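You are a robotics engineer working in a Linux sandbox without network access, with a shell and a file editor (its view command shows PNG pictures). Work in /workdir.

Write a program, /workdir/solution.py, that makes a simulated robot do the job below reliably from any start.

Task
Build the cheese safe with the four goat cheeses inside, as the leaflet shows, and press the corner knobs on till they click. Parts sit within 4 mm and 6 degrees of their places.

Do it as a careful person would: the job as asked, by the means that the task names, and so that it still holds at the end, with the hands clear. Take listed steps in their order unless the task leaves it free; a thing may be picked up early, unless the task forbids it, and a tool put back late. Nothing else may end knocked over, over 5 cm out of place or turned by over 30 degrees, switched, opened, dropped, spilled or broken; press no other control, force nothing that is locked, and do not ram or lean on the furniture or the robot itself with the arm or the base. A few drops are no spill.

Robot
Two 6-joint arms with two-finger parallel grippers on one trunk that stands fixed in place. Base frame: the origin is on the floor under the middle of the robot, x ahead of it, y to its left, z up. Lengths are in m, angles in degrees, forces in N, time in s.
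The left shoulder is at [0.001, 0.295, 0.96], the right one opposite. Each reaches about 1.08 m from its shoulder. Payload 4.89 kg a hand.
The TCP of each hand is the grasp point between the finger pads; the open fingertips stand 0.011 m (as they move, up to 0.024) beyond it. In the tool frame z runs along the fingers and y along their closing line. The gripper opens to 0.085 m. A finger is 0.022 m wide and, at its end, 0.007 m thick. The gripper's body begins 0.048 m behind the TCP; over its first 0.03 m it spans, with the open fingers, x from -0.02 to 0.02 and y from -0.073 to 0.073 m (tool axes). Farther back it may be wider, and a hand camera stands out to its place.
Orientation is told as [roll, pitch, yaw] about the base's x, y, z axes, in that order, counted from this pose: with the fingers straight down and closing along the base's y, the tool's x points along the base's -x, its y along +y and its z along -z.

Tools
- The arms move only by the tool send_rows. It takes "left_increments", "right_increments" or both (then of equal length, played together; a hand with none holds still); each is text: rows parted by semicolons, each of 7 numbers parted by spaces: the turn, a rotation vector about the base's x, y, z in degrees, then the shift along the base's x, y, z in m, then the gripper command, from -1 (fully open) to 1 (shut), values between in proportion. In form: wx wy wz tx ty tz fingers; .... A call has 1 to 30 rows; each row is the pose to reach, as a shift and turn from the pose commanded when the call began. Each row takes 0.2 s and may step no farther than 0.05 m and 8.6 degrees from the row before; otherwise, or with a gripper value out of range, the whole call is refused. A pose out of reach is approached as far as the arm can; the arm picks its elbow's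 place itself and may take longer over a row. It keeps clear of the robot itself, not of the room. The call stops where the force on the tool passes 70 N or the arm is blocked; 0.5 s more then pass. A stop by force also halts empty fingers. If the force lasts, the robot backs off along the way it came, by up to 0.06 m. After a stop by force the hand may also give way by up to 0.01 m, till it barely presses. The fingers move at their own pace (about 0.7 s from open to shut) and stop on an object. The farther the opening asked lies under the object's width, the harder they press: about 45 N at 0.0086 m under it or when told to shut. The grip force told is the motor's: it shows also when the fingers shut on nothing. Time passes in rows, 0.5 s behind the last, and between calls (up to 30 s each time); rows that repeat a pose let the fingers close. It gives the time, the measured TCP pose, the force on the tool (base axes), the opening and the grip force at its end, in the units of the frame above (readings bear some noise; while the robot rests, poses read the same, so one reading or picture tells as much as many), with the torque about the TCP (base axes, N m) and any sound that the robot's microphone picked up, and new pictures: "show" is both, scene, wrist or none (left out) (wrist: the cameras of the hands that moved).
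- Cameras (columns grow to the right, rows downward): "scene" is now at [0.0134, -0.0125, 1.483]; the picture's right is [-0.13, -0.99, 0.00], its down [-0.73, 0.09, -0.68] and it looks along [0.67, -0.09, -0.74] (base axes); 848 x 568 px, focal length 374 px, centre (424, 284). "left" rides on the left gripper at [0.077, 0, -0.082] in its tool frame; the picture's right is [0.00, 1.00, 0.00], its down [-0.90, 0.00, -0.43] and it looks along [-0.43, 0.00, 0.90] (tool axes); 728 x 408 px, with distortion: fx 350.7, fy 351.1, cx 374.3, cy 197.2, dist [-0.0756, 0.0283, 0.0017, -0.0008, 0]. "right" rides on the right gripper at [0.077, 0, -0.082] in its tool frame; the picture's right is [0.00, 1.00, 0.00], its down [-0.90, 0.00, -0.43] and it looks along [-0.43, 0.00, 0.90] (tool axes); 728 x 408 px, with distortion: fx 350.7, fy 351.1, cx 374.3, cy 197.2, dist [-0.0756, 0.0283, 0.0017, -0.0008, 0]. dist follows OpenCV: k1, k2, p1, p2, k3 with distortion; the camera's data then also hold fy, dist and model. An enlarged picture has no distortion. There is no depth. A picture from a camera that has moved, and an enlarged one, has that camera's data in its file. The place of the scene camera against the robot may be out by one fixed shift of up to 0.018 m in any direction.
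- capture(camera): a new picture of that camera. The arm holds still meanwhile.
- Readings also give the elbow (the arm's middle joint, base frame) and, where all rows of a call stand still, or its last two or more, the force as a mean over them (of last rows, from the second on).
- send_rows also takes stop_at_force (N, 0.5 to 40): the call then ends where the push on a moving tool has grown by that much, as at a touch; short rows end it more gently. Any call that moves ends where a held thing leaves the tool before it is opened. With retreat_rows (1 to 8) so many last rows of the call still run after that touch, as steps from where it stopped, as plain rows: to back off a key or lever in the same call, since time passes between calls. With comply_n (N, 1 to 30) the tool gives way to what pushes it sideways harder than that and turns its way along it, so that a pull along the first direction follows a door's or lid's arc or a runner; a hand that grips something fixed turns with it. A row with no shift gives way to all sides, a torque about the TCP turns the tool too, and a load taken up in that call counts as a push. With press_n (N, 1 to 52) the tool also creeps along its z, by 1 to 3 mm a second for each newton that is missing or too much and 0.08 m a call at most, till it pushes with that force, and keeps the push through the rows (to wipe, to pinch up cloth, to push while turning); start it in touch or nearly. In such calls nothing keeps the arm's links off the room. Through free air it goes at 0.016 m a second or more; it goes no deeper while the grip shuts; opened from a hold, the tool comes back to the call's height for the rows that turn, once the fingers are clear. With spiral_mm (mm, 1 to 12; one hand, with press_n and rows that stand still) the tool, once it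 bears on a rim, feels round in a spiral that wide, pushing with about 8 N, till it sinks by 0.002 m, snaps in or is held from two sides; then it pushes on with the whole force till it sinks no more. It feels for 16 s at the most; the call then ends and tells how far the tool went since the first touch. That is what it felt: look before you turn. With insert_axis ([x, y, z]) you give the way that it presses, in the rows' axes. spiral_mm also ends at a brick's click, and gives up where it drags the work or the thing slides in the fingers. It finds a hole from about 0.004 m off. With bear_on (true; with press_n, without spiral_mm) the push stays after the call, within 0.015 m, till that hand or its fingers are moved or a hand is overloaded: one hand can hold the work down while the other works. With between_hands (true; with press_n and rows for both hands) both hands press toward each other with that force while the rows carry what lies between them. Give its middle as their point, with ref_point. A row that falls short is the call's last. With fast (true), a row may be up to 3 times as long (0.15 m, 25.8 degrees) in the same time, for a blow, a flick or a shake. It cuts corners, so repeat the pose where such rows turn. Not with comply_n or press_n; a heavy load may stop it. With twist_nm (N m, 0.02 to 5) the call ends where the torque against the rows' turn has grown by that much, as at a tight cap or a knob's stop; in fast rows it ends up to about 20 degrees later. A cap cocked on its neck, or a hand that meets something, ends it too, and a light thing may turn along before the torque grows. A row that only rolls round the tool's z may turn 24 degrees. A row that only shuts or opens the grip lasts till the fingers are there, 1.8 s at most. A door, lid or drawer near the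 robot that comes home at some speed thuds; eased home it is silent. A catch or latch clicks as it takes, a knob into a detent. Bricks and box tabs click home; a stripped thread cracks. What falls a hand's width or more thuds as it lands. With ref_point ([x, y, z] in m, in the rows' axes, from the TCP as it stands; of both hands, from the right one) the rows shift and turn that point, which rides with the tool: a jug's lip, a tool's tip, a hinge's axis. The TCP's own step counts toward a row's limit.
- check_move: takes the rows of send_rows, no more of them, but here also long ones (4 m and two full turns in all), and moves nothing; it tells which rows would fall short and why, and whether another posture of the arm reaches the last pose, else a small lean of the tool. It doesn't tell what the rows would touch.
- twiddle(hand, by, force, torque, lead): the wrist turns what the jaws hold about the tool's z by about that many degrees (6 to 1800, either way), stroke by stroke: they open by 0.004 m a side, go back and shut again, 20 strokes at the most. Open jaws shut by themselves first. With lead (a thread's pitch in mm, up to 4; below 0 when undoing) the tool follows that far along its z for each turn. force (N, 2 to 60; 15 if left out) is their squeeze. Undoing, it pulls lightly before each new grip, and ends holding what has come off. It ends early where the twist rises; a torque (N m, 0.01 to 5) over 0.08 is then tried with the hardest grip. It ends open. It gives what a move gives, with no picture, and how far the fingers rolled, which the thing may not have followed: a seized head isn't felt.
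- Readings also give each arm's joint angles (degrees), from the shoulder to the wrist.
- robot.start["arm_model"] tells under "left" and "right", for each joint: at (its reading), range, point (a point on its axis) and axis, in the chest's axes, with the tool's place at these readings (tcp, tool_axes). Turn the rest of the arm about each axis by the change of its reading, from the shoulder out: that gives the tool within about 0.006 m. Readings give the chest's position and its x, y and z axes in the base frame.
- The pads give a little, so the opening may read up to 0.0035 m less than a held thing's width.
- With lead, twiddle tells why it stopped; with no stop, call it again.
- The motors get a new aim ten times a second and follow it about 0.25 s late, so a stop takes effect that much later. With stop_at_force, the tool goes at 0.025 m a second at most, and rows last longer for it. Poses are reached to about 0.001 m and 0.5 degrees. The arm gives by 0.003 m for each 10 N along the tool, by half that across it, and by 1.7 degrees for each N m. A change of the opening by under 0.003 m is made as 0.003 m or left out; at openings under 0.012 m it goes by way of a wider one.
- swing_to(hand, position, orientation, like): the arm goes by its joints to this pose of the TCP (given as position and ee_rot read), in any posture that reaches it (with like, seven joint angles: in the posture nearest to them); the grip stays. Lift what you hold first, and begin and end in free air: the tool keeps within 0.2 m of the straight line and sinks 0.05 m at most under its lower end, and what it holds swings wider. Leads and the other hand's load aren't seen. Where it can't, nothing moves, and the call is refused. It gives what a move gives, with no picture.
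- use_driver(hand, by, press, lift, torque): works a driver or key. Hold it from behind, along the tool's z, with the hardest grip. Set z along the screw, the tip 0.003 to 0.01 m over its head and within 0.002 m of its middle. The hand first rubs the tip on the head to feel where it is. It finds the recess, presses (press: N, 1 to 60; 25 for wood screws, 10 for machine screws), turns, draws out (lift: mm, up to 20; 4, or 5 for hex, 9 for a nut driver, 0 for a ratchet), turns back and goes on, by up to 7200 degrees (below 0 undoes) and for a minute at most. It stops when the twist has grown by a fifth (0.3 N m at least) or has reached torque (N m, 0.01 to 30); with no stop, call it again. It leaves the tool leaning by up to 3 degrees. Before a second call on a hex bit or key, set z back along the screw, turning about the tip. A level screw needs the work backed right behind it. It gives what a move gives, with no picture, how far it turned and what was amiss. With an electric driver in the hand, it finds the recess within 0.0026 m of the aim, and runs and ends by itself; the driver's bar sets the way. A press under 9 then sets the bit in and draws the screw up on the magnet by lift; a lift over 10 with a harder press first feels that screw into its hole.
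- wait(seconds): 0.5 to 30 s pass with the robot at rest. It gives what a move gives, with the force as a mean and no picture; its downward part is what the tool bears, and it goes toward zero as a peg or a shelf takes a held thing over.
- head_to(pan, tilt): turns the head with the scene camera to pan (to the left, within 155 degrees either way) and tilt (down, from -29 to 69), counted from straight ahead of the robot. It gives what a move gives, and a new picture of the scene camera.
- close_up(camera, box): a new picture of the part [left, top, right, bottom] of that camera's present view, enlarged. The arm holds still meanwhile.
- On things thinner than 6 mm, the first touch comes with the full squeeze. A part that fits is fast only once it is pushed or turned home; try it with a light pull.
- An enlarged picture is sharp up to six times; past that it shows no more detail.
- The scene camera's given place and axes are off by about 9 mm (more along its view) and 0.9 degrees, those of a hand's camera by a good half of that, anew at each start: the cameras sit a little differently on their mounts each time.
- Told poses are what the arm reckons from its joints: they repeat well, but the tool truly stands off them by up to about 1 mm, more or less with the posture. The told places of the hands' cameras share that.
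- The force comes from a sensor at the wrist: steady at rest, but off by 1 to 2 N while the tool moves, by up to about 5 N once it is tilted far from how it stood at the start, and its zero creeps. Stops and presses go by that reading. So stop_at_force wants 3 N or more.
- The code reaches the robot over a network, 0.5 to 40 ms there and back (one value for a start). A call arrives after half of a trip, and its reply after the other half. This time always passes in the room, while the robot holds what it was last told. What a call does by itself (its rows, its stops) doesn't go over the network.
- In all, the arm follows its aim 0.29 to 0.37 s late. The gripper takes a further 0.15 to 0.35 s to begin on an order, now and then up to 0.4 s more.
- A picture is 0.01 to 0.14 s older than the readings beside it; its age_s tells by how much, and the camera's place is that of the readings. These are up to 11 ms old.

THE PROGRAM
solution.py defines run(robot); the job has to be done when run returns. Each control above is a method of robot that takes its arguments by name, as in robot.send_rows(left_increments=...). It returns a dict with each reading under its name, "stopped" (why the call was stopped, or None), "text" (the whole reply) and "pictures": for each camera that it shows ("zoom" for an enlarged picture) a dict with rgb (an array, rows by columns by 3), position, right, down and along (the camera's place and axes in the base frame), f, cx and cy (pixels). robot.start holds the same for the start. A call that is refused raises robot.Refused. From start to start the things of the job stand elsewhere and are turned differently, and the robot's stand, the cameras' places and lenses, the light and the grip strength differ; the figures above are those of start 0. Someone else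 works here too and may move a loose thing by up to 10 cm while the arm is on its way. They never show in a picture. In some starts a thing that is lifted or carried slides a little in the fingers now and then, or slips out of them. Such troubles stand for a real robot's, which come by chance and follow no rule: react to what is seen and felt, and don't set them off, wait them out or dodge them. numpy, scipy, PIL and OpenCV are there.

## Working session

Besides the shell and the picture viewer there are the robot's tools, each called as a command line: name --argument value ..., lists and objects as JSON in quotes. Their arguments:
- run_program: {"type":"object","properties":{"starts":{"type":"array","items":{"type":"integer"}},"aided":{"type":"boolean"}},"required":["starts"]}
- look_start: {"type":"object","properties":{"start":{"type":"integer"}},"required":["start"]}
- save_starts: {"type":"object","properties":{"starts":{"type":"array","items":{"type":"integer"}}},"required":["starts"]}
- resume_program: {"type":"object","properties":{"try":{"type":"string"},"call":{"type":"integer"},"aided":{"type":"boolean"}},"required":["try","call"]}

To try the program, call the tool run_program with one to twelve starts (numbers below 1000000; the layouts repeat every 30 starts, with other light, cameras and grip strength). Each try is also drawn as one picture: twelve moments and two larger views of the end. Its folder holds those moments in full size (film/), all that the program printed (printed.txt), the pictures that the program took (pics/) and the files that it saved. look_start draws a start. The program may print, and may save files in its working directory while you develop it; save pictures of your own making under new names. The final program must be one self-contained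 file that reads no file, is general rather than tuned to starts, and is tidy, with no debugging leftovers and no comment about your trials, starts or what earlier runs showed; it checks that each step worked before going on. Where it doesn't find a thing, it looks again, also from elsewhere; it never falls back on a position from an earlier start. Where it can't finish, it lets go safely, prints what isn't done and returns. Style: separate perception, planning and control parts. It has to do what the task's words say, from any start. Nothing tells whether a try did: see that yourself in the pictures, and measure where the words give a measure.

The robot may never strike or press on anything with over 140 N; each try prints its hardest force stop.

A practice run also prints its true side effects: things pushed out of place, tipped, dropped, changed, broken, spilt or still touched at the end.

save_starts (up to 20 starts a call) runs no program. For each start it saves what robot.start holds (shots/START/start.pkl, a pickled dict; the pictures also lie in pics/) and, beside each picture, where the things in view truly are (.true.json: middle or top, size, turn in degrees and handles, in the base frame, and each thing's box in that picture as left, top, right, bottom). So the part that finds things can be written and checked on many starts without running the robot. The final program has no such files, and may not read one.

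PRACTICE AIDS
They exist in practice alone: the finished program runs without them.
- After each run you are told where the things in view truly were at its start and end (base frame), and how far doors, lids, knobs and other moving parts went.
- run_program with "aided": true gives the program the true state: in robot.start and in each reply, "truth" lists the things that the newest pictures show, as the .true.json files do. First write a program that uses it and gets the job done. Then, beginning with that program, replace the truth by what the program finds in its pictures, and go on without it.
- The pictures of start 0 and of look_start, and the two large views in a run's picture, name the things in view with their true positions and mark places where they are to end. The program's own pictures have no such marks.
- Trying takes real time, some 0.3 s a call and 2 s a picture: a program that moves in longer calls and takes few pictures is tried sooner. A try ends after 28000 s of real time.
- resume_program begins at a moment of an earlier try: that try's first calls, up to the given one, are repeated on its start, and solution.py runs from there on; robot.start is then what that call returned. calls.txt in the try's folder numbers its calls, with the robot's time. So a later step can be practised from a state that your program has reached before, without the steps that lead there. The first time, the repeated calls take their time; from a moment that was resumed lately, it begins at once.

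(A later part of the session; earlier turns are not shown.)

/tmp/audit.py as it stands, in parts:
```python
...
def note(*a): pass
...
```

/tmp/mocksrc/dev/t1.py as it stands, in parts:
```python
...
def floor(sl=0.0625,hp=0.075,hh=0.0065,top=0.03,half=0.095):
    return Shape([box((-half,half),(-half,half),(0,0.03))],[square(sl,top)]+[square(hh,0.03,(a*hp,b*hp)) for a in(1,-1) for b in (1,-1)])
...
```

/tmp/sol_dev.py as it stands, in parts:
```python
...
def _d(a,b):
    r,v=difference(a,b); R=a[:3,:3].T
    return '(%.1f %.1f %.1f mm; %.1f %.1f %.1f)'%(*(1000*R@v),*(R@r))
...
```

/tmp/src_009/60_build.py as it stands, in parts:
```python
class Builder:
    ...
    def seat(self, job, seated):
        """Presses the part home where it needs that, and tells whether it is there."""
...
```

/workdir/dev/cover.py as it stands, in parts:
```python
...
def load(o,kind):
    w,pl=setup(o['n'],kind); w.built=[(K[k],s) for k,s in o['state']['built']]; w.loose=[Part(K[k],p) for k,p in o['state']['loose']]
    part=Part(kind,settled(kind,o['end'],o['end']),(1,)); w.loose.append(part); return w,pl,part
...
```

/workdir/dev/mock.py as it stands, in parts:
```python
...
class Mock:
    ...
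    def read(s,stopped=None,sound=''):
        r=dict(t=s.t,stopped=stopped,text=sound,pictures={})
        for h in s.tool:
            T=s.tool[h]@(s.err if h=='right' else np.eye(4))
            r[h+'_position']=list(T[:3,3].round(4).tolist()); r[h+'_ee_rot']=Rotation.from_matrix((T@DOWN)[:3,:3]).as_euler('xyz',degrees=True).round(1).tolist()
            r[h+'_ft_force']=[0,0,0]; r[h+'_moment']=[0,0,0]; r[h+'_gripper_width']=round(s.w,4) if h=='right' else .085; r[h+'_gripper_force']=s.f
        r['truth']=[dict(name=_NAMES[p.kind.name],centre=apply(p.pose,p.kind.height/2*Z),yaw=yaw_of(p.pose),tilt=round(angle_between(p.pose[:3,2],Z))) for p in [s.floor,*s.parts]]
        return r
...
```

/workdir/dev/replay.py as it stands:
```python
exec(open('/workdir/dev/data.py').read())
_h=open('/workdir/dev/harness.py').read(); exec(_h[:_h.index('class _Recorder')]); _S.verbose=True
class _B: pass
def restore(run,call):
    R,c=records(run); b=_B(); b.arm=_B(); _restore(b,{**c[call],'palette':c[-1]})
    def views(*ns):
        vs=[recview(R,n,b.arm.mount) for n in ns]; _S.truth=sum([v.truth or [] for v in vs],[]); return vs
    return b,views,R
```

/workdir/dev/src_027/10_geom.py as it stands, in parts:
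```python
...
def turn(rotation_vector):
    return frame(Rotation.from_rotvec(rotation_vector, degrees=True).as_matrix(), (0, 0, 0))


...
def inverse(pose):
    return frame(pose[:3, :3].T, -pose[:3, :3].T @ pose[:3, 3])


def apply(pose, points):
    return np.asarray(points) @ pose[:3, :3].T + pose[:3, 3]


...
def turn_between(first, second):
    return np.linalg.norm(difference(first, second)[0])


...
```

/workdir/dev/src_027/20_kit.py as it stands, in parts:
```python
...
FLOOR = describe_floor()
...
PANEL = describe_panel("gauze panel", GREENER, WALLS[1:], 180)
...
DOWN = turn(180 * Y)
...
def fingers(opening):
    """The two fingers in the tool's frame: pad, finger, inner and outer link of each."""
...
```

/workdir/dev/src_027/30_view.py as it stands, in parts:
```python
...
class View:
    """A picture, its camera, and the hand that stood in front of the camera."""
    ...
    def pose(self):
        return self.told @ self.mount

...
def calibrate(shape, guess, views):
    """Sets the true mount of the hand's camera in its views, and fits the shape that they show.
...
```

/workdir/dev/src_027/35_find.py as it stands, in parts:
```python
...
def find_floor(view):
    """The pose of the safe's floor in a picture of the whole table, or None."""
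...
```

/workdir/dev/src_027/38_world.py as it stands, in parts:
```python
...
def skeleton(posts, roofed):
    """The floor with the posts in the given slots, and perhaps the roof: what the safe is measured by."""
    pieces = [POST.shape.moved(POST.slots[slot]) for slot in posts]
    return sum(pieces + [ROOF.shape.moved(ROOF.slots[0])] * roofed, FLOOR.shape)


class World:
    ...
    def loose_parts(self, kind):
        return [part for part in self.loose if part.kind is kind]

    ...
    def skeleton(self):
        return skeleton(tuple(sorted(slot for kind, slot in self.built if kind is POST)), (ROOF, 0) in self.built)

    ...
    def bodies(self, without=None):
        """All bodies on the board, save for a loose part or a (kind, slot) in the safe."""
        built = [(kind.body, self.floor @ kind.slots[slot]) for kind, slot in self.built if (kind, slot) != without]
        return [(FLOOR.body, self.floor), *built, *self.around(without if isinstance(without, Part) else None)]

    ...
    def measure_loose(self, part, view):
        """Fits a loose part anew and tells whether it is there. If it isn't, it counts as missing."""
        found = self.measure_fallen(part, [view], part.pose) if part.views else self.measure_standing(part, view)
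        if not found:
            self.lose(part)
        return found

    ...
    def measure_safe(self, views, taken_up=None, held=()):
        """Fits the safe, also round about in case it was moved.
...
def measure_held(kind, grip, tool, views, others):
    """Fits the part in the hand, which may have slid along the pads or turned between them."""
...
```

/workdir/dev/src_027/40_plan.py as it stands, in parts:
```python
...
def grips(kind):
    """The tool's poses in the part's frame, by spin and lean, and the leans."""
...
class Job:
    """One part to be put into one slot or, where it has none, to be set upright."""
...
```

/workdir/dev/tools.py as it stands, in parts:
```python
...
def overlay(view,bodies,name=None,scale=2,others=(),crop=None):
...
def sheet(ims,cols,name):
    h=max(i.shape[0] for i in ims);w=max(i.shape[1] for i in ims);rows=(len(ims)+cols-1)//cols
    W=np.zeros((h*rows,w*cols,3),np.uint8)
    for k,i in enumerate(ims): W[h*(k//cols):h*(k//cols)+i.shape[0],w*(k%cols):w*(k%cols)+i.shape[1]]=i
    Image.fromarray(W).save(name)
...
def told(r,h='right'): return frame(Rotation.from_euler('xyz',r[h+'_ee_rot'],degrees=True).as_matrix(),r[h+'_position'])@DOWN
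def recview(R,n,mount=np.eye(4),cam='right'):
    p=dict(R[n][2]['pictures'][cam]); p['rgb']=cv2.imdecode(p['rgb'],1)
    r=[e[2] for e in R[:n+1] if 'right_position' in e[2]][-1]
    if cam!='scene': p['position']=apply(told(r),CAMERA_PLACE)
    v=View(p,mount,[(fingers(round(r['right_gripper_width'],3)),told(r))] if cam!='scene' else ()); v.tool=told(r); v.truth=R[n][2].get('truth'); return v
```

View /workdir/runs/028_start427/film.png

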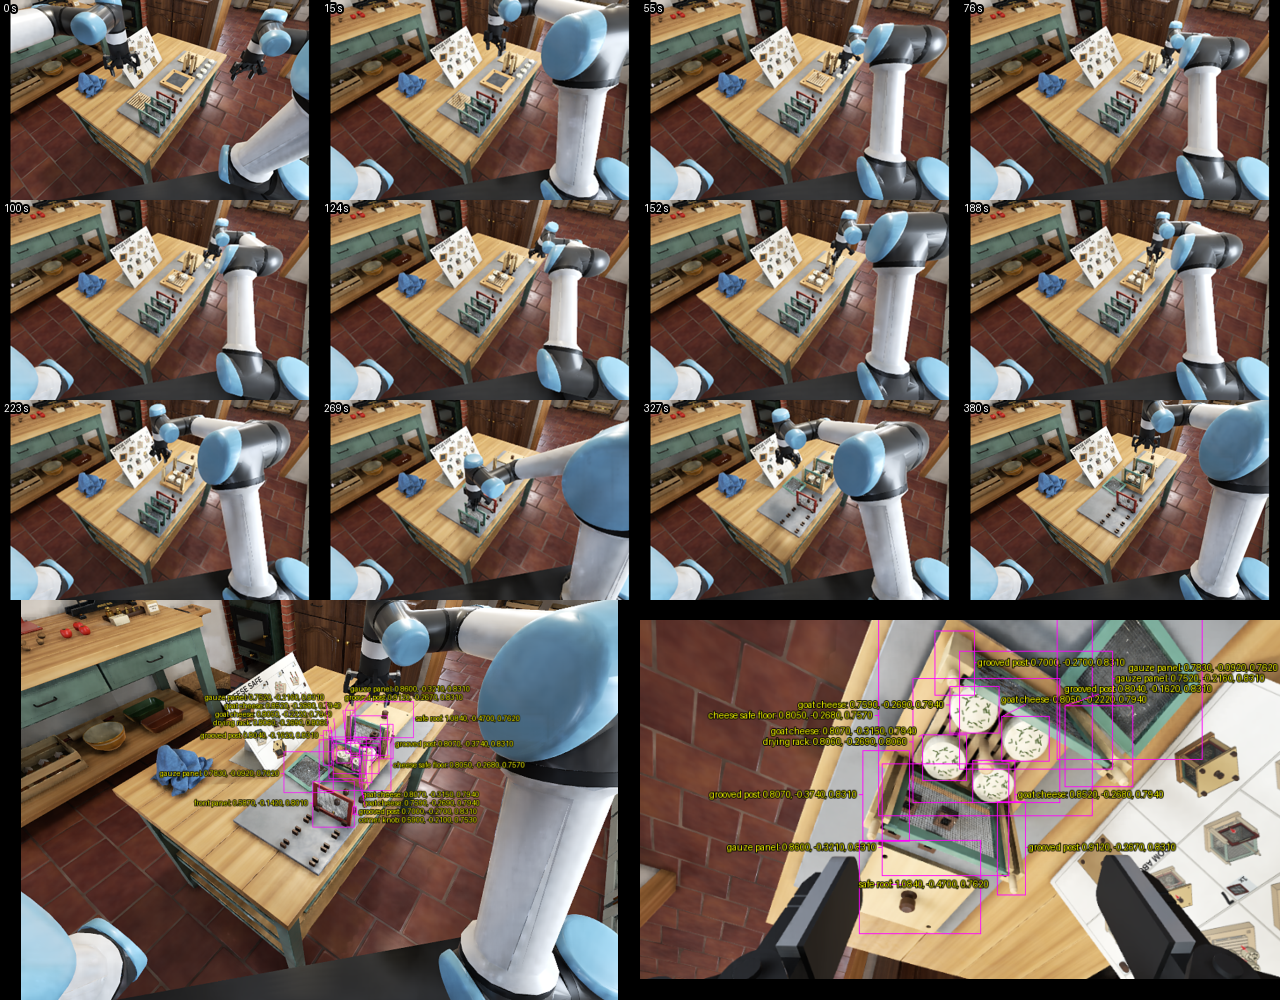

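```bash
cd /workdir; cat dev/lib.py | head -70; sed -n 300,440p runs/028_start427/log.txt | grep -v "capture$" | cut -c1-230
```

```text
import glob as _g
exec(''.join(open(f).read() for f in sorted(_g.glob('/workdir/src/*.py'))+['/workdir/dev/tools.py']))
import json
NAMES={'rack':'drying rack','cheese':'goat cheese','post':'grooved post','gauze panel':'gauze panel','front panel':'front panel','roof':'safe roof','knob':'corner knob','floor':'cheese safe floor'}
def tpose(t): return shift([*t['centre'][:2],0.742])@turn(t['yaw']*Z)
LAYOUT={RACK:[(-.3,.105,0)],CHEESE:[(u,-.105,0) for u in(.15,.23,.31,.39)],POST:[(u,v,0) for u in(.145,.2) for v in(-.035,.025)],PANEL:[(u,-.061,90) for u in(-.418,-.362,-.306)],FRONT:[(-.25,-.061,90)],ROOF:[(.34,.05,0)],KNOB:[(u,v,0) for u in(-.14,-.195) for v in(-.107,-.047)]}
def true_world(F):
    w=World(Area(F,(-.55,.55),(-.146,.184)))
    for k,L in LAYOUT.items():
        for u,v,a in L:
            p=F@shift([u,v,0])@turn(a*Z); w.loose.append(Part(k,p))
            if k.stand: w.stands.append(Part(k,p))
    return w
  job gauze panel 2 180 180 0 224.9418
   #103 228.2 send_rows n12  [0.5433, -0.0986, 0.9194] [-0.1, -0.4, 46.0] F [-0.3, 0.2, -0.2] M [-0.01, -0.06, -0.03] w 0.026 0.1  
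  facings gauze panel [417] False
 loose gauze panel q 0.82/1526 (-0.2 0.1 0.1 mm; 0.0 0.0 -0.0) err(0.2 -0.2 0.3; yaw -0.2 tilt 0)
   #105 231.2 send_rows n3 {'stop_at_force': 4} [0.543, -0.0992, 0.8664] [0.0, -0.3, 45.9] F [-0.7, 0.0, 0.2] M [-0.01, -0.11, 0.0] w 0.026 0.1  
   #106 232.6 send_rows n1  [0.543, -0.0992, 0.8663] [0.0, -0.3, 45.9] F [-0.7, -0.1, 0.1] M [-0.01, -0.11, -0.01] w 0.0068 31.7  
   #107 237.2 send_rows n23  [0.7866, -0.1998, 1.0588] [0.1, -0.3, 45.9] F [-0.8, 0.6, -0.3] M [-0.1, -0.13, -0.02] w 0.0 24.4 stopped in row 17 (right hand): the held thing left the tool; the commanded pose is now th ['heard: thu
 MISHAP the gauze panel has slipped out of the fingers
   #109 238.8 send_rows n4  [0.7669, -0.2792, 1.0416] [0.2, -0.4, 15.7] F [-0.6, 0.1, -0.1] M [-0.03, -0.09, -0.02] w 0.0852 0.0  
 placed gauze panel 0 q 0.26/855 (0.8 0.6 -0.4 mm; -0.1 0.1 -0.8) err(-110.4 -214.3 69.0; yaw 9.8 tilt 74)
 placed gauze panel 1 q 0.26/893 (-0.9 -0.2 0.0 mm; 0.0 0.0 -0.1) err(-139.3 35.4 69.0; yaw 99.8 tilt 74)
 placed gauze panel 2 q 0.26/850 (-0.9 -0.5 0.1 mm; 0.0 -0.1 -2.1) err(110.4 64.3 69.0; yaw -170.2 tilt 74)
== call 110 t 239 cpu 53 built 9
   #111 242.3 send_rows n13  [0.8033, -0.3123, 1.0426] [0.0, -10.0, 116.0] F [-1.0, 0.3, -0.6] M [-0.03, -0.13, -0.04] w 0.0852 0.1  
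   #113 244.9 send_rows n9  [0.6938, -0.2948, 1.0422] [0.0, -9.9, 45.6] F [0.2, 0.3, -0.7] M [-0.03, 0.01, 0.0] w 0.0852 0.1  
   #115 247.5 send_rows n9  [0.673, -0.1851, 1.0424] [0.0, -9.9, -24.4] F [-0.4, -0.3, -0.1] M [0.05, -0.09, -0.01] w 0.0852 0.0  
  knock front panel 0.8767 2530.0827 0.2077
  knock gauze panel 0.8039 306.0 0.3483
  knock gauze panel 0.8876 1281.0 0.2502
  guesses gauze panel [0.6531 0.3512 0.2856]
 suspect gauze panel q 0.84/2678 uvh [-0.1393  0.1116  0.0199] tilt 107 yaw 80 err [0.8 0.9 0.1] true tilt 74
 suspect gauze panel q 0.48/2418 uvh [-0.1371  0.1144  0.005 ] tilt 90 yaw 80 err [  4.3   1.3 -14.8] true tilt 74
 suspect gauze panel q 0.42/2635 uvh [-0.1369  0.0959  0.0417] tilt 82 yaw -14 err [ -8.4 -12.1  21.9] true tilt 74
   #117 255.0 send_rows n4  [0.7421, -0.063, 0.9696] [0.0, -10.1, -34.1] F [-0.9, -0.1, -0.1] M [0.0, -0.14, 0.0] w 0.0852 0.0  
   #119 258.4 send_rows n13  [0.7637, -0.1368, 0.9694] [0.0, -10.0, 65.7] F [-0.7, 1.0, -1.2] M [-0.1, -0.13, -0.05] w 0.0852 0.1  
 fallen gauze panel rough 0.81 q 0.81 [1556. 1363.] moved (-0.2 -0.5 -0.3 mm; -0.2 -0.2 -0.1) uvh [-0.1391  0.1112  0.0203] tilt 107 yaw 80 err [0.6 0.4 0.5] true tilt 74
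  catches gauze panel 0 10052.3685
  job gauze panel 0 0 0 0 221.4391
  option 70.662 14
  job gauze panel 0 0 180 0 230.4391
  option 70.662 14
  job gauze panel 2 180 0 0 254.6281
  option 67.053 14
  job gauze panel 2 180 180 0 263.6281
   #121 264.6 send_rows n7  [0.5024, -0.0597, 0.9187] [-0.1, -0.3, 46.0] F [-0.5, -0.6, 0.2] M [0.09, -0.09, 0.01] w 0.026 0.1  
  facings gauze panel [541] False
 loose gauze panel q 0.90/1528 (-0.1 0.1 0.1 mm; 0.0 0.0 -0.0) err(-0.1 -0.0 0.2; yaw -0.2 tilt 0)
   #123 267.6 send_rows n3 {'stop_at_force': 4} [0.5027, -0.0604, 0.866] [0.0, -0.2, 46.0] F [-0.6, 0.3, 0.2] M [-0.05, -0.1, -0.03] w 0.026 0.1  
   #124 269.1 send_rows n1  [0.5027, -0.0604, 0.866] [0.0, -0.2, 46.0] F [-0.7, 0.5, 0.2] M [-0.08, -0.12, -0.02] w 0.0068 31.2  
   #125 274.1 send_rows n20  [0.8598, -0.3211, 1.0459] [0.0, -0.2, 46.0] F [-1.5, 0.3, -0.7] M [-0.06, -0.2, -0.01] w 0.0068 31.5  
 held gauze panel q 0.93/1213 vs grip (0.0 -0.2 -0.1 mm; -0.0 0.1 -0.1) err(0.4 -0.1 -0.0; yaw -0.1 tilt 0)
 safe q 0.94/2138 err(0.8 1.1 0.6; yaw -0.3 tilt 0) part vs seat (-0.3 -0.9 149.8 mm; 0.0 0.2 0.2)
   #127 281.5 send_rows n5 {'stop_at_force': 8} [0.8595, -0.3205, 0.8959] [0.0, -0.2, 46.0] F [-0.6, -0.1, 1.2] M [-0.03, -0.05, -0.02] w 0.0068 30.9 stopped in row 5 (right hand): the force on the tool changed by as much as was a
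  gap gauze panel (0, 0) -0.0002
   #128 283.6 send_rows n4  [0.8588, -0.3205, 0.9486] [-0.1, -0.2, 46.0] F [-0.6, -0.2, -0.4] M [0.03, -0.08, -0.02] w 0.026 0.0  
 placed gauze panel 0 q 0.99/1215 (0.2 0.2 0.4 mm; 0.1 0.1 0.3) err(0.3 0.7 0.1; yaw -0.3 tilt 0)
   #130 285.2 send_rows n4  [0.7671, -0.2792, 1.042] [0.2, 0.0, 15.7] F [-0.6, 0.2, -0.5] M [-0.02, -0.09, -0.01] w 0.0852 0.0  
 placed cheese 0 q 0.95/177 (-0.4 0.4 -0.3 mm; 0.0 -0.0 0.0) err(-0.0 0.2 1.1; yaw -0.2 tilt 0)
 placed cheese 1 q 0.95/171 (0.2 0.7 -0.1 mm; 0.0 0.0 -0.0) err(-0.5 -0.4 1.1; yaw 1.8 tilt 0)
 placed cheese 2 q 0.98/129 (0.1 -0.1 -0.2 mm; 0.0 0.0 0.0) err(0.0 0.6 1.0; yaw -0.2 tilt 0)
 placed cheese 3 q 0.98/165 (0.4 -0.0 -0.2 mm; 0.0 0.0 0.0) err(-0.2 0.4 1.0; yaw -0.2 tilt 0)
== call 131 t 285 cpu 64 built 10
  catches gauze panel 0 10052.3685
  job gauze panel 2 180 0 0 255.0715
  option 58.9444 12
  job gauze panel 2 180 180 0 261.074
  option 58.9444 12
   #132 288.9 send_rows n10  [0.4624, -0.0209, 0.9186] [-0.2, 0.0, 45.4] F [-0.8, -0.2, -0.2] M [0.04, -0.15, -0.01] w 0.0256 0.0  
  facings gauze panel [636] False
 loose gauze panel q 0.97/1522 (0.2 0.1 0.0 mm; 0.0 0.0 0.0) err(0.4 0.2 -0.1; yaw -0.2 tilt 0)
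   #134 291.9 send_rows n3 {'stop_at_force': 4} [0.4633, -0.0208, 0.8657] [0.0, -0.1, 45.4] F [-0.9, -0.1, -0.1] M [0.02, -0.13, 0.0] w 0.0256 0.1  
   #135 293.2 send_rows n1  [0.4633, -0.0208, 0.8656] [0.0, 0.0, 45.9] F [-0.9, 0.3, -0.2] M [-0.04, -0.13, 0.0] w 0.0068 31.3  
   #136 297.8 send_rows n18  [0.7517, -0.216, 1.0454] [0.0, -0.1, 45.9] F [-0.5, 0.2, -0.8] M [-0.04, -0.06, 0.0] w 0.0068 31.6  
 held gauze panel q 0.80/1221 vs grip (-0.8 -0.2 0.1 mm; 0.0 0.2 -0.1) err(0.8 -0.0 0.8; yaw -0.2 tilt 0)
 safe q 0.97/1591 err(0.9 0.5 0.5; yaw -0.2 tilt 0) part vs seat (-1.0 0.1 149.8 mm; 0.0 0.1 0.1)
   #138 305.7 send_rows n5 {'stop_at_force': 8} [0.7528, -0.2155, 0.8957] [-0.1, -0.1, 45.9] F [-0.9, 0.0, 0.5] M [0.0, -0.11, -0.02] w 0.0068 31.6 stopped in row 5 (right hand): the force on the tool changed by as much as was ask
  gap gauze panel (0, 0) 0.0001
   #139 307.8 send_rows n4  [0.7521, -0.2157, 0.9489] [-0.1, -0.1, 45.9] F [-1.3, -0.1, -0.5] M [0.02, -0.2, -0.02] w 0.026 0.0  
 placed gauze panel 0 q 0.98/1421 (0.3 -0.1 0.8 mm; -0.5 -0.3 0.4) err(0.2 0.5 0.1; yaw -0.2 tilt 0)
 placed gauze panel 2 q 0.97/1128 (-0.1 0.2 0.3 mm; -0.1 -0.1 0.2) err(-0.2 0.1 0.2; yaw 179.8 tilt 0)
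== call 140 t 308 cpu 66 built 11
  catches gauze panel 0 10052.3685
 MISHAP a gauze panel can't be reached
   #141 310.5 send_rows n4  [0.7679, -0.2788, 1.0424] [0.1, -0.1, 15.5] F [-0.9, -0.2, -0.4] M [0.0, -0.14, -0.02] w 0.0852 0.2  
 placed gauze panel 0 q 0.95/857 (0.6 -0.1 0.6 mm; -0.2 -0.2 0.4) err(0.1 0.6 -0.1; yaw -0.2 tilt 0)
 placed gauze panel 1 q 0.31/852 (-4.9 -0.5 0.7 mm; 0.1 -0.1 0.1) err(-75.0 -75.2 -0.0; yaw 89.8 tilt 0)
 placed gauze panel 2 q 0.81/835 (0.2 0.4 0.5 mm; -0.1 0.0 0.1) err(-0.2 0.0 -0.0; yaw 179.8 tilt 0)
== call 142 t 310 cpu 67 built 11
   #143 314.0 send_rows n13  [0.7883, -0.297, 1.0419] [0.0, -10.0, 115.7] F [-0.7, 0.1, -0.8] M [-0.02, -0.08, -0.02] w 0.0852 0.1  
   #145 316.6 send_rows n9  [0.6784, -0.2788, 1.0421] [-0.1, -10.1, 45.7] F [-0.1, 0.0, -0.7] M [0.01, -0.03, -0.02] w 0.0852 0.0  
   #147 319.2 send_rows n9  [0.6571, -0.1696, 1.0425] [0.0, -9.8, -24.4] F [-1.1, -0.8, -0.2] M [0.11, -0.17, 0.0] w 0.0852 0.1  
  knock front panel 0.8727 2634.1401 0.0671
  guesses gauze panel [0.6221 0.3215 0.2016]
 suspect gauze panel q 0.85/2416 uvh [-0.1392  0.1116  0.0198] tilt 107 yaw 80 err [0.9 0.9 0.1] true tilt 74
 suspect gauze panel q 0.45/2199 uvh [-0.1369  0.1155  0.0059] tilt 88 yaw -100 err [  5.2   2.  -13.9] true tilt 74
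 suspect gauze panel q 0.34/2457 uvh [-0.1349  0.1047  0.0445] tilt 124 yaw 79 err [-0.9 -7.2 24.7] true tilt 74
   #149 326.8 send_rows n4  [0.7423, -0.0628, 0.9687] [0.1, -9.9, -34.4] F [-1.2, 0.1, -0.1] M [-0.01, -0.21, 0.01] w 0.0852 0.0  
   #151 330.2 send_rows n13  [0.7638, -0.1367, 0.9694] [0.0, -10.0, 66.0] F [-0.3, 0.8, -0.8] M [-0.11, -0.04, -0.04] w 0.0852 0.1  
 fallen gauze panel rough 0.80 q 0.80 [1566. 1363.] moved (-0.4 -0.4 -0.2 mm; -0.2 -0.1 -0.1) uvh [-0.1392  0.1111  0.0201] tilt 107 yaw 80 err [0.5 0.5 0.3] true tilt 74
  catches gauze panel 0 10052.375
 MISHAP a gauze panel can't be reached
   #153 333.7 send_rows n7  [0.7676, -0.2786, 1.0425] [0.3, 0.0, 15.6] F [-1.2, 0.1, -0.6] M [0.0, -0.17, 0.01] w 0.0852 0.0  
 placed gauze panel 0 q 0.96/884 (0.6 -0.2 0.6 mm; -0.2 -0.2 0.4) err(0.2 0.6 -0.0; yaw -0.3 tilt 0)
 placed gauze panel 1 q 0.34/849 (-5.0 -0.5 0.6 mm; 0.1 -0.1 0.3) err(-75.1 -75.4 0.0; yaw 89.7 tilt 0)
 placed gauze panel 2 q 0.82/827 (0.1 0.3 0.4 mm; -0.2 0.0 0.1) err(-0.4 0.1 0.0; yaw 179.7 tilt 0)
== call 154 t 334 cpu 74 built 11
   #155 337.1 send_rows n13  [0.7883, -0.2969, 1.0425] [0.0, -9.9, 115.7] F [-0.9, 0.1, -0.7] M [0.01, -0.11, -0.02] w 0.0852 0.1  
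   #157 339.8 send_rows n9  [0.6786, -0.279, 1.0419] [-0.1, -9.9, 45.7] F [-0.1, 0.1, -1.4] M [0.02, -0.04, 0.0] w 0.0852 0.1  
   #159 342.3 send_rows n9  [0.6568, -0.1697, 1.042] [-0.1, -9.9, -24.2] F [-1.1, -0.2, -0.1] M [0.05, -0.18, 0.01] w 0.0852 0.0  
  knock front panel 0.8626 2635.7721 0.1075
  guesses gauze panel [0.6212 0.3492 0.308 ]
 suspect gauze panel q 0.86/2407 uvh [-0.1393  0.1114  0.0199] tilt 107 yaw 80 err [0.9 0.9 0.2] true tilt 74
 suspect gauze panel q 0.48/2098 uvh [-0.1302  0.1163  0.0132] tilt 90 yaw 92 err [10.8 -2.  -6.5] true tilt 74
 suspect gauze panel q 0.39/2433 uvh [-0.138   0.0941  0.0442] tilt 100 yaw -15 err [-10.2 -12.4  24.5] true tilt 74
   #161 349.0 send_rows n4  [0.7422, -0.0627, 0.9692] [0.1, -10.0, -34.3] F [-1.6, -0.6, -0.2] M [0.06, -0.27, 0.03] w 0.0852 0.1  
   #163 352.4 send_rows n13  [0.7633, -0.1369, 0.9696] [-0.1, -9.9, 65.7] F [-0.6, 0.0, -0.6] M [0.02, -0.09, -0.01] w 0.0852 0.1  
 fallen gauze panel rough 0.80 q 0.80 [1562. 1346.] moved (-0.3 -0.6 -0.2 mm; -0.3 0.1 180.0) uvh [-0.1394  0.1109  0.0204] tilt 107 yaw -100 err [0.5 0.6 0.6] true tilt 74
  catches gauze panel 0 10052.3665
 MISHAP a gauze panel can't be reached
   #165 356.2 send_rows n7  [0.7679, -0.2791, 1.0425] [0.2, -0.1, 15.8] F [-1.0, 0.2, -0.8] M [-0.04, -0.15, -0.01] w 0.0852 0.1  
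 placed gauze panel 0 q 0.95/875 (0.6 -0.2 0.6 mm; -0.2 -0.2 0.4) err(0.1 0.5 -0.0; yaw -0.3 tilt 0)
 placed gauze panel 1 q 0.33/855 (-4.8 -0.2 0.7 mm; 0.2 -0.1 0.2) err(-75.2 -75.3 0.1; yaw 89.7 tilt 0)
 placed gauze panel 2 q 0.80/826 (0.2 0.3 0.6 mm; -0.2 0.0 0.1) err(-0.3 0.2 0.1; yaw 179.7 tilt 0)
```

```bash
cd /workdir; export OMP_NUM_THREADS=1 OPENBLAS_NUM_THREADS=1; cat dev/tools.py | head -80; cat > dev/finalpics.py <<'EOF'
exec(open('/workdir/dev/replay.py').read())
from PIL import Image
def fview(run,n,mount,cam,width=0.007):
    p=json.load(open(f'/workdir/runs/{run}/pics/{n:03d}_right.json')); p['rgb']=np.array(Image.open(f'/workdir/runs/{run}/pics/{n:03d}_right.png').convert('RGB'))
    v=View(p,mount); v.tool=v.told@inverse(cam); v.hand=[(fingers(round(width,3)),v.tool)]; return v
EOF
grep -n "== call" runs/028_start427/log.txt | sed -n 9,12p
```

```text
import pickle,glob,sys,time,os
from PIL import Image
np.set_printoptions(precision=4,suppress=True,linewidth=200)
def loadpic(p): return pickle.load(open(p,'rb'))
def overlay(view,bodies,name=None,scale=2,others=(),crop=None):
    im=cv2.resize(view.rgb.astype(np.uint8),None,fx=scale,fy=scale,interpolation=cv2.INTER_CUBIC)
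    for sh,T in bodies:
        e=EdgeSamples(view,sh,T,others,0.001,count=600)
        if not len(e.points): continue
        m,t=e.match(np.zeros(len(e.points)),max(1,0.0004/e.pixel))
        for o,mm,tt in zip(e.origins,m,t):
            c=(0,255,0) if tt>0.12 and abs(mm)<max(1,0.0004/e.pixel) else (255,0,255)
            cv2.circle(im,tuple(np.round(((o+0.5)*scale-0.5)*16).astype(int)),12,c,-1,cv2.LINE_AA,4)
    if crop: im=im[crop[1]*scale:crop[3]*scale,crop[0]*scale:crop[2]*scale]
    if name: Image.fromarray(im).save(name)
    return im
def sheet(ims,cols,name):
    h=max(i.shape[0] for i in ims);w=max(i.shape[1] for i in ims);rows=(len(ims)+cols-1)//cols
    W=np.zeros((h*rows,w*cols,3),np.uint8)
    for k,i in enumerate(ims): W[h*(k//cols):h*(k//cols)+i.shape[0],w*(k%cols):w*(k%cols)+i.shape[1]]=i
    Image.fromarray(W).save(name)
def backproject(view,px,z):
    xy=(np.array(px,float)-view.middle)/view.focal
    if view.distortion is not None:
        xy=cv2.undistortPoints(xy.reshape(-1,1,2),np.eye(3),np.array(view.distortion)).reshape(xy.shape)
    d=np.concatenate([xy,np.ones(xy.shape[:-1]+(1,))],-1)@view.pose[:3,:3].T
    o=view.pose[:3,3]
    return o+d*((z-o[2])/d[...,2:])
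def rectify(view,T,xr,yr,res):
    xs=np.arange(*xr,res);ys=np.arange(*yr,res)[::-1]
    P=np.dstack([*np.meshgrid(xs,ys),np.zeros((len(ys),len(xs)))])
    return cv2.remap(view.rgb,view.project(apply(T,P)).astype(np.float32),None,cv2.INTER_CUBIC).clip(0,255).astype(np.uint8)
def escore(sh,T,views,others=(),wmm=0.25):
    tot=[]
    for v in views:
        e=EdgeSamples(v,sh,T,others,0.001,count=600)
        if len(e.points)<5: continue
        m,t=e.match(np.zeros(len(e.points)),max(0.6,wmm*1e-3/e.pixel)); tot.append(t.mean())
    return np.mean(tot)
def tune(fn,par,items,spread,steps=(0.0006,0.0003,0.00015),keys=None,others=()):
    """items: list of (pose, views)"""
    par=dict(par); items=[list(i) for i in items]
    for st in steps:
        for rep in range(2):
            sh=fn(**par)
            for it in items: it[0]=fit_shape(sh,it[0],it[1],spread,others,reaches=(0.002,0.001)).pose
            for k in keys or par:
                c=[par[k]+d*st for d in(-2,-1,0,1,2)]
                sc=[]
                for x in c:
                    try: s=fn(**{**par,k:x}); sc.append(np.mean([escore(s,T,V,others,max(0.2,st*700)) for T,V in items]))
                    except Exception as ex: sc.append(0)
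                par[k]=c[int(np.argmax(sc))]
    return {k:round(float(v),5) for k,v in par.items()},[i[0] for i in items]
NOTES=[]
def note(*a): NOTES.append(a)
def records(run):
    f=open(f'/workdir/runs/{run}/rec.pkl','rb'); out=[]; cps={}
    while True:
        try: e=pickle.load(f)
        except EOFError: break
        if e[0] in('checkpoint','palette'): cps[e[1]]=e[2]
        else: out.append(e)
    return out,cps
def told(r,h='right'): return frame(Rotation.from_euler('xyz',r[h+'_ee_rot'],degrees=True).as_matrix(),r[h+'_position'])@DOWN
def recview(R,n,mount=np.eye(4),cam='right'):
    p=dict(R[n][2]['pictures'][cam]); p['rgb']=cv2.imdecode(p['rgb'],1)
    r=[e[2] for e in R[:n+1] if 'right_position' in e[2]][-1]
    if cam!='scene': p['position']=apply(told(r),CAMERA_PLACE)
    v=View(p,mount,[(fingers(round(r['right_gripper_width'],3)),told(r))] if cam!='scene' else ()); v.tool=told(r); v.truth=R[n][2].get('truth'); return v
268:== call 93 t 203 cpu 48 built 8
293:== call 102 t 223 cpu 51 built 9
315:== call 110 t 239 cpu 53 built 9
363:== call 131 t 285 cpu 64 built 10
```

```bash
cd /workdir; export OMP_NUM_THREADS=1 OPENBLAS_NUM_THREADS=1; cat > /tmp/a.py <<'EOF'
exec(open('/workdir/dev/finalpics.py').read())
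b,views,R=restore('028_start427',102); w=b.world
v0=recview(R,104); cam=inverse(v0.tool)@v0.told; print(cam)
run='027_start427'; ims=[]
def episode(run,sight,hovers,slot,turn_=0):
    v=fview(run,sight,b.arm.mount,cam,0.026)
    part=min(w.loose_parts(PANEL),key=lambda p:np.linalg.norm((p.pose-v.tool)[:2,3]))
    w.measure_loose(part,v); ims.append(overlay(v,[(PANEL.shape,part.pose)],scale=1))
    tools=grips(PANEL)[0].reshape(-1,4,4); grip=min(tools,key=lambda g:turn_between(part.pose@g,v.tool))
    job=Job(part,grip,slot,PANEL.slots[slot])
    for n in hovers:
        v=fview(run,n,b.arm.mount,cam); 
        if turn_between(w.floor@job.seat@job.grip,v.tool)>90: job.seat=job.seat@turn(180*Z)
        print(n,v.tool[:3,3])
        fit=measure_held(PANEL,job.grip,v.tool,[v],w.bodies(part)); note('held',job,fit,v.tool,w)
        if fit.convincing: job.grip=inverse(fit.pose)@v.tool
        safe=w.measure_safe([v],part,[(PANEL.body,v.tool@inverse(job.grip))]); note('safe',safe,job,v.tool)
        ims.append(overlay(v,[(PANEL.shape,fit.pose),(w.skeleton(),safe.pose)],scale=1))
    return job
j=episode(run,153,[158,160,164,170,172,175,178],2)
w.loose.remove(j.part)
j=episode(run,189,[193,196],2); w.loose.remove(j.part); w.built.append((PANEL,2))
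j=episode(run,234,[238,243,247,252],0)
sheet(ims[:8],2,'/tmp/o1.png'); sheet(ims[8:],2,'/tmp/o2.png')
EOF
python /tmp/a.py
```

```text
[[ 0.     -0.9019 -0.4319  0.077 ]
 [ 1.      0.0002 -0.0004  0.    ]
 [ 0.0004 -0.4319  0.9019 -0.082 ]
 [ 0.      0.      0.      1.    ]]
  facings gauze panel [575] False
 loose gauze panel q 0.93/1524 (-0.1 -0.6 -0.1 mm; 0.0 0.0 0.1) 
158 [ 0.7525 -0.2158  1.0454]
 held gauze panel q 0.91/1137 vs grip (11.2 -0.5 0.7 mm; -0.1 -5.8 -0.5) 
 safe q 0.97/2194  part vs seat (11.0 -0.1 150.4 mm; -0.1 -5.6 -0.5)
160 [ 0.7535 -0.2154  1.0456]
 held gauze panel q 0.88/1142 vs grip (-0.2 0.0 -0.1 mm; 0.0 0.1 -0.0) 
 safe q 0.94/1968  part vs seat (-0.6 -0.0 150.0 mm; -0.0 0.2 -0.1)
164 [ 0.7538 -0.2153  1.0456]
 held gauze panel q 0.65/1124 vs grip (0.2 0.1 0.2 mm; -0.1 0.1 0.3) 
 safe q 0.93/2164  part vs seat (0.0 0.0 150.1 mm; -0.1 0.2 0.2)
170 [ 0.7536 -0.2161  1.0455]
 held gauze panel q 0.63/1054 vs grip (5.6 0.5 -11.9 mm; 0.6 -3.0 0.1) 
 safe q 0.93/2134  part vs seat (5.8 0.7 138.3 mm; 0.8 -3.2 0.2)
172 [ 0.753  -0.2142  1.0565]
 held gauze panel q 0.62/1064 vs grip (0.2 0.0 -0.0 mm; 0.1 -0.0 -0.1) 
 safe q 0.91/2042  part vs seat (0.0 0.2 149.4 mm; -0.0 -0.2 0.2)
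175 [ 0.7533 -0.2135  1.0571]
 held gauze panel q 0.46/797 vs grip (-0.1 -0.2 0.0 mm; -0.1 0.0 0.1) 
 safe q 0.91/1810  part vs seat (-0.7 0.2 149.9 mm; -0.2 0.2 0.1)
178 [ 0.7537 -0.2131  1.065 ]
 held gauze panel q 0.45/797 vs grip (-0.0 -0.3 -0.0 mm; -0.1 0.0 0.1) 
 safe q 0.88/1689  part vs seat (-6.2 1.0 158.0 mm; 0.1 3.0 0.1)
  facings gauze panel [333] False
  facings gauze panel [333] False
  found gauze panel 0 0.7681 1525.3563 1
 loose gauze panel q 0.77/1525 (0.2 -0.6 -0.3 mm; 0.0 0.0 0.0) 
193 [ 0.7526 -0.2163  1.0455]
 held gauze panel q 0.80/1394 vs grip (-11.5 -0.2 0.8 mm; 0.2 5.8 0.3) 
 safe q 0.95/2133  part vs seat (-11.2 -0.4 150.6 mm; 0.0 5.8 0.2)
196 [ 0.7532 -0.2158  1.0499]
 held gauze panel q 0.75/1402 vs grip (-0.1 0.0 0.2 mm; 0.1 -0.1 -0.1) 
 safe q 0.93/1741  part vs seat (-16.2 -0.2 155.9 mm; 0.3 8.3 0.6)
  facings gauze panel [620] False
 loose gauze panel q 0.96/1525 (0.1 -0.7 -0.1 mm; 0.0 0.0 0.1) 
238 [ 0.8602 -0.3208  1.0458]
 held gauze panel q 0.87/1230 vs grip (-0.6 0.4 -0.4 mm; 0.5 -0.0 -0.1) 
 safe q 0.98/1841  part vs seat (-0.9 -0.0 149.5 mm; 0.5 0.2 -0.3)
243 [ 0.8604 -0.3192  1.046 ]
 held gauze panel q 0.91/1230 vs grip (-0.1 0.0 -0.1 mm; 0.0 -0.2 -0.1) 
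 safe q 0.97/1763  part vs seat (-0.3 0.6 149.7 mm; 0.3 0.1 0.1)
247 [ 0.86   -0.319   1.0456]
 held gauze panel q 0.85/1233 vs grip (0.3 -0.3 0.4 mm; -0.1 -0.2 -0.1) 
 safe q 0.97/1900  part vs seat (0.0 0.4 149.7 mm; 0.1 -0.1 -0.1)
252 [ 0.8606 -0.3183  1.0449]
 held gauze panel q 0.87/1237 vs grip (0.0 -0.0 0.5 mm; -0.0 -0.1 0.0) 
 safe q 0.96/1768  part vs seat (0.1 0.5 149.5 mm; 0.0 0.2 -0.0)
```

```bash
cd /workdir; export OMP_NUM_THREADS=1 OPENBLAS_NUM_THREADS=1; cat > /tmp/b.py <<'EOF'
exec(open('/workdir/dev/finalpics.py').read())
b,views,R=restore('028_start427',102); w=b.world
v0=recview(R,104); cam=inverse(v0.tool)@v0.told
run='027_start427'
print('told cam vs place', apply(inverse(v0.tool),R[104][2]['pictures']['right']['position']))
for n in (153,158,160,164,170,172,189,193,196,199,234,238,243,247,252):
    v=fview(run,n,np.eye(4),cam); print(n,v.tool[:3,3],Rotation.from_matrix((v.tool@DOWN)[:3,:3]).as_euler('xyz',degrees=True).round(1), apply(inverse(w.floor),v.tool[:3,3]))
vs=[fview(run,n,np.eye(4),cam,0.085) for n in (4,7,9,11,14,16,18)]
floor=find_floor(vs[0]); fit=calibrate(FLOOR.shape,floor,vs); note('mount',vs[0].mount,fit); print(_d(np.eye(4),b.arm.mount))
EOF
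python /tmp/b.py
```

```text
told cam vs place [ 0.0772 -0.0007 -0.0812]
153 [ 0.5035 -0.0602  0.9187] [-0.1  0.1 45.7] [-0.3617 -0.062   0.1765]
158 [ 0.7525 -0.2158  1.0454] [ 0.   0.2 45.7] [-0.0747  0.0001  0.3032]
160 [ 0.7535 -0.2154  1.0456] [ 0.2  5.9 46.1] [-0.0742  0.0011  0.3034]
164 [ 0.7538 -0.2153  1.0456] [ 0.2  5.9 46.1] [-0.0741  0.0013  0.3034]
170 [ 0.7536 -0.2161  1.0455] [ 0.5  5.4 46.2] [-0.0737  0.0007  0.3033]
172 [ 0.753  -0.2142  1.0565] [-0.4  8.5 46.1] [-0.0754  0.0016  0.3143]
189 [ 0.5442 -0.0994  0.9183] [-0.1  0.2 45.7] [-0.3052 -0.0618  0.1761]
193 [ 0.7526 -0.2163  1.0455] [-0.1 -0.1 45.7] [-0.0743 -0.0001  0.3033]
196 [ 0.7532 -0.2158  1.0499] [ 0.1  2.5 46.2] [-0.0741  0.0006  0.3077]
199 [ 0.7544 -0.2141  0.9518] [ 0.2  2.7 46.1] [-0.0745  0.0026  0.2096]
234 [ 0.4638 -0.0208  0.9182] [-0.2  0.2 45.6] [-0.4176 -0.0616  0.176 ]
238 [ 0.8602 -0.3208  1.0458] [-0.   0.1 45.6] [ 0.0757 -0.      0.3036]
243 [ 0.8604 -0.3192  1.046 ] [-0.2  0.3 46.1] [0.0747 0.0013 0.3038]
247 [ 0.86   -0.319   1.0456] [-0.4  0.3 46. ] [0.0743 0.0011 0.3034]
252 [ 0.8606 -0.3183  1.0449] [-0.4  0.6 46. ] [0.0742 0.0021 0.3026]
  pads [ 0.0005 -0.0002 -0.002 ] 0.8981
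mount (-4.8 1.3 8.9 mm; 0.3 0.5 0.2) q 0.89 floor [ 0.8065 -0.2686  0.7418] 
(-4.9 1.7 8.9 mm; 0.4 0.5 0.2)
```

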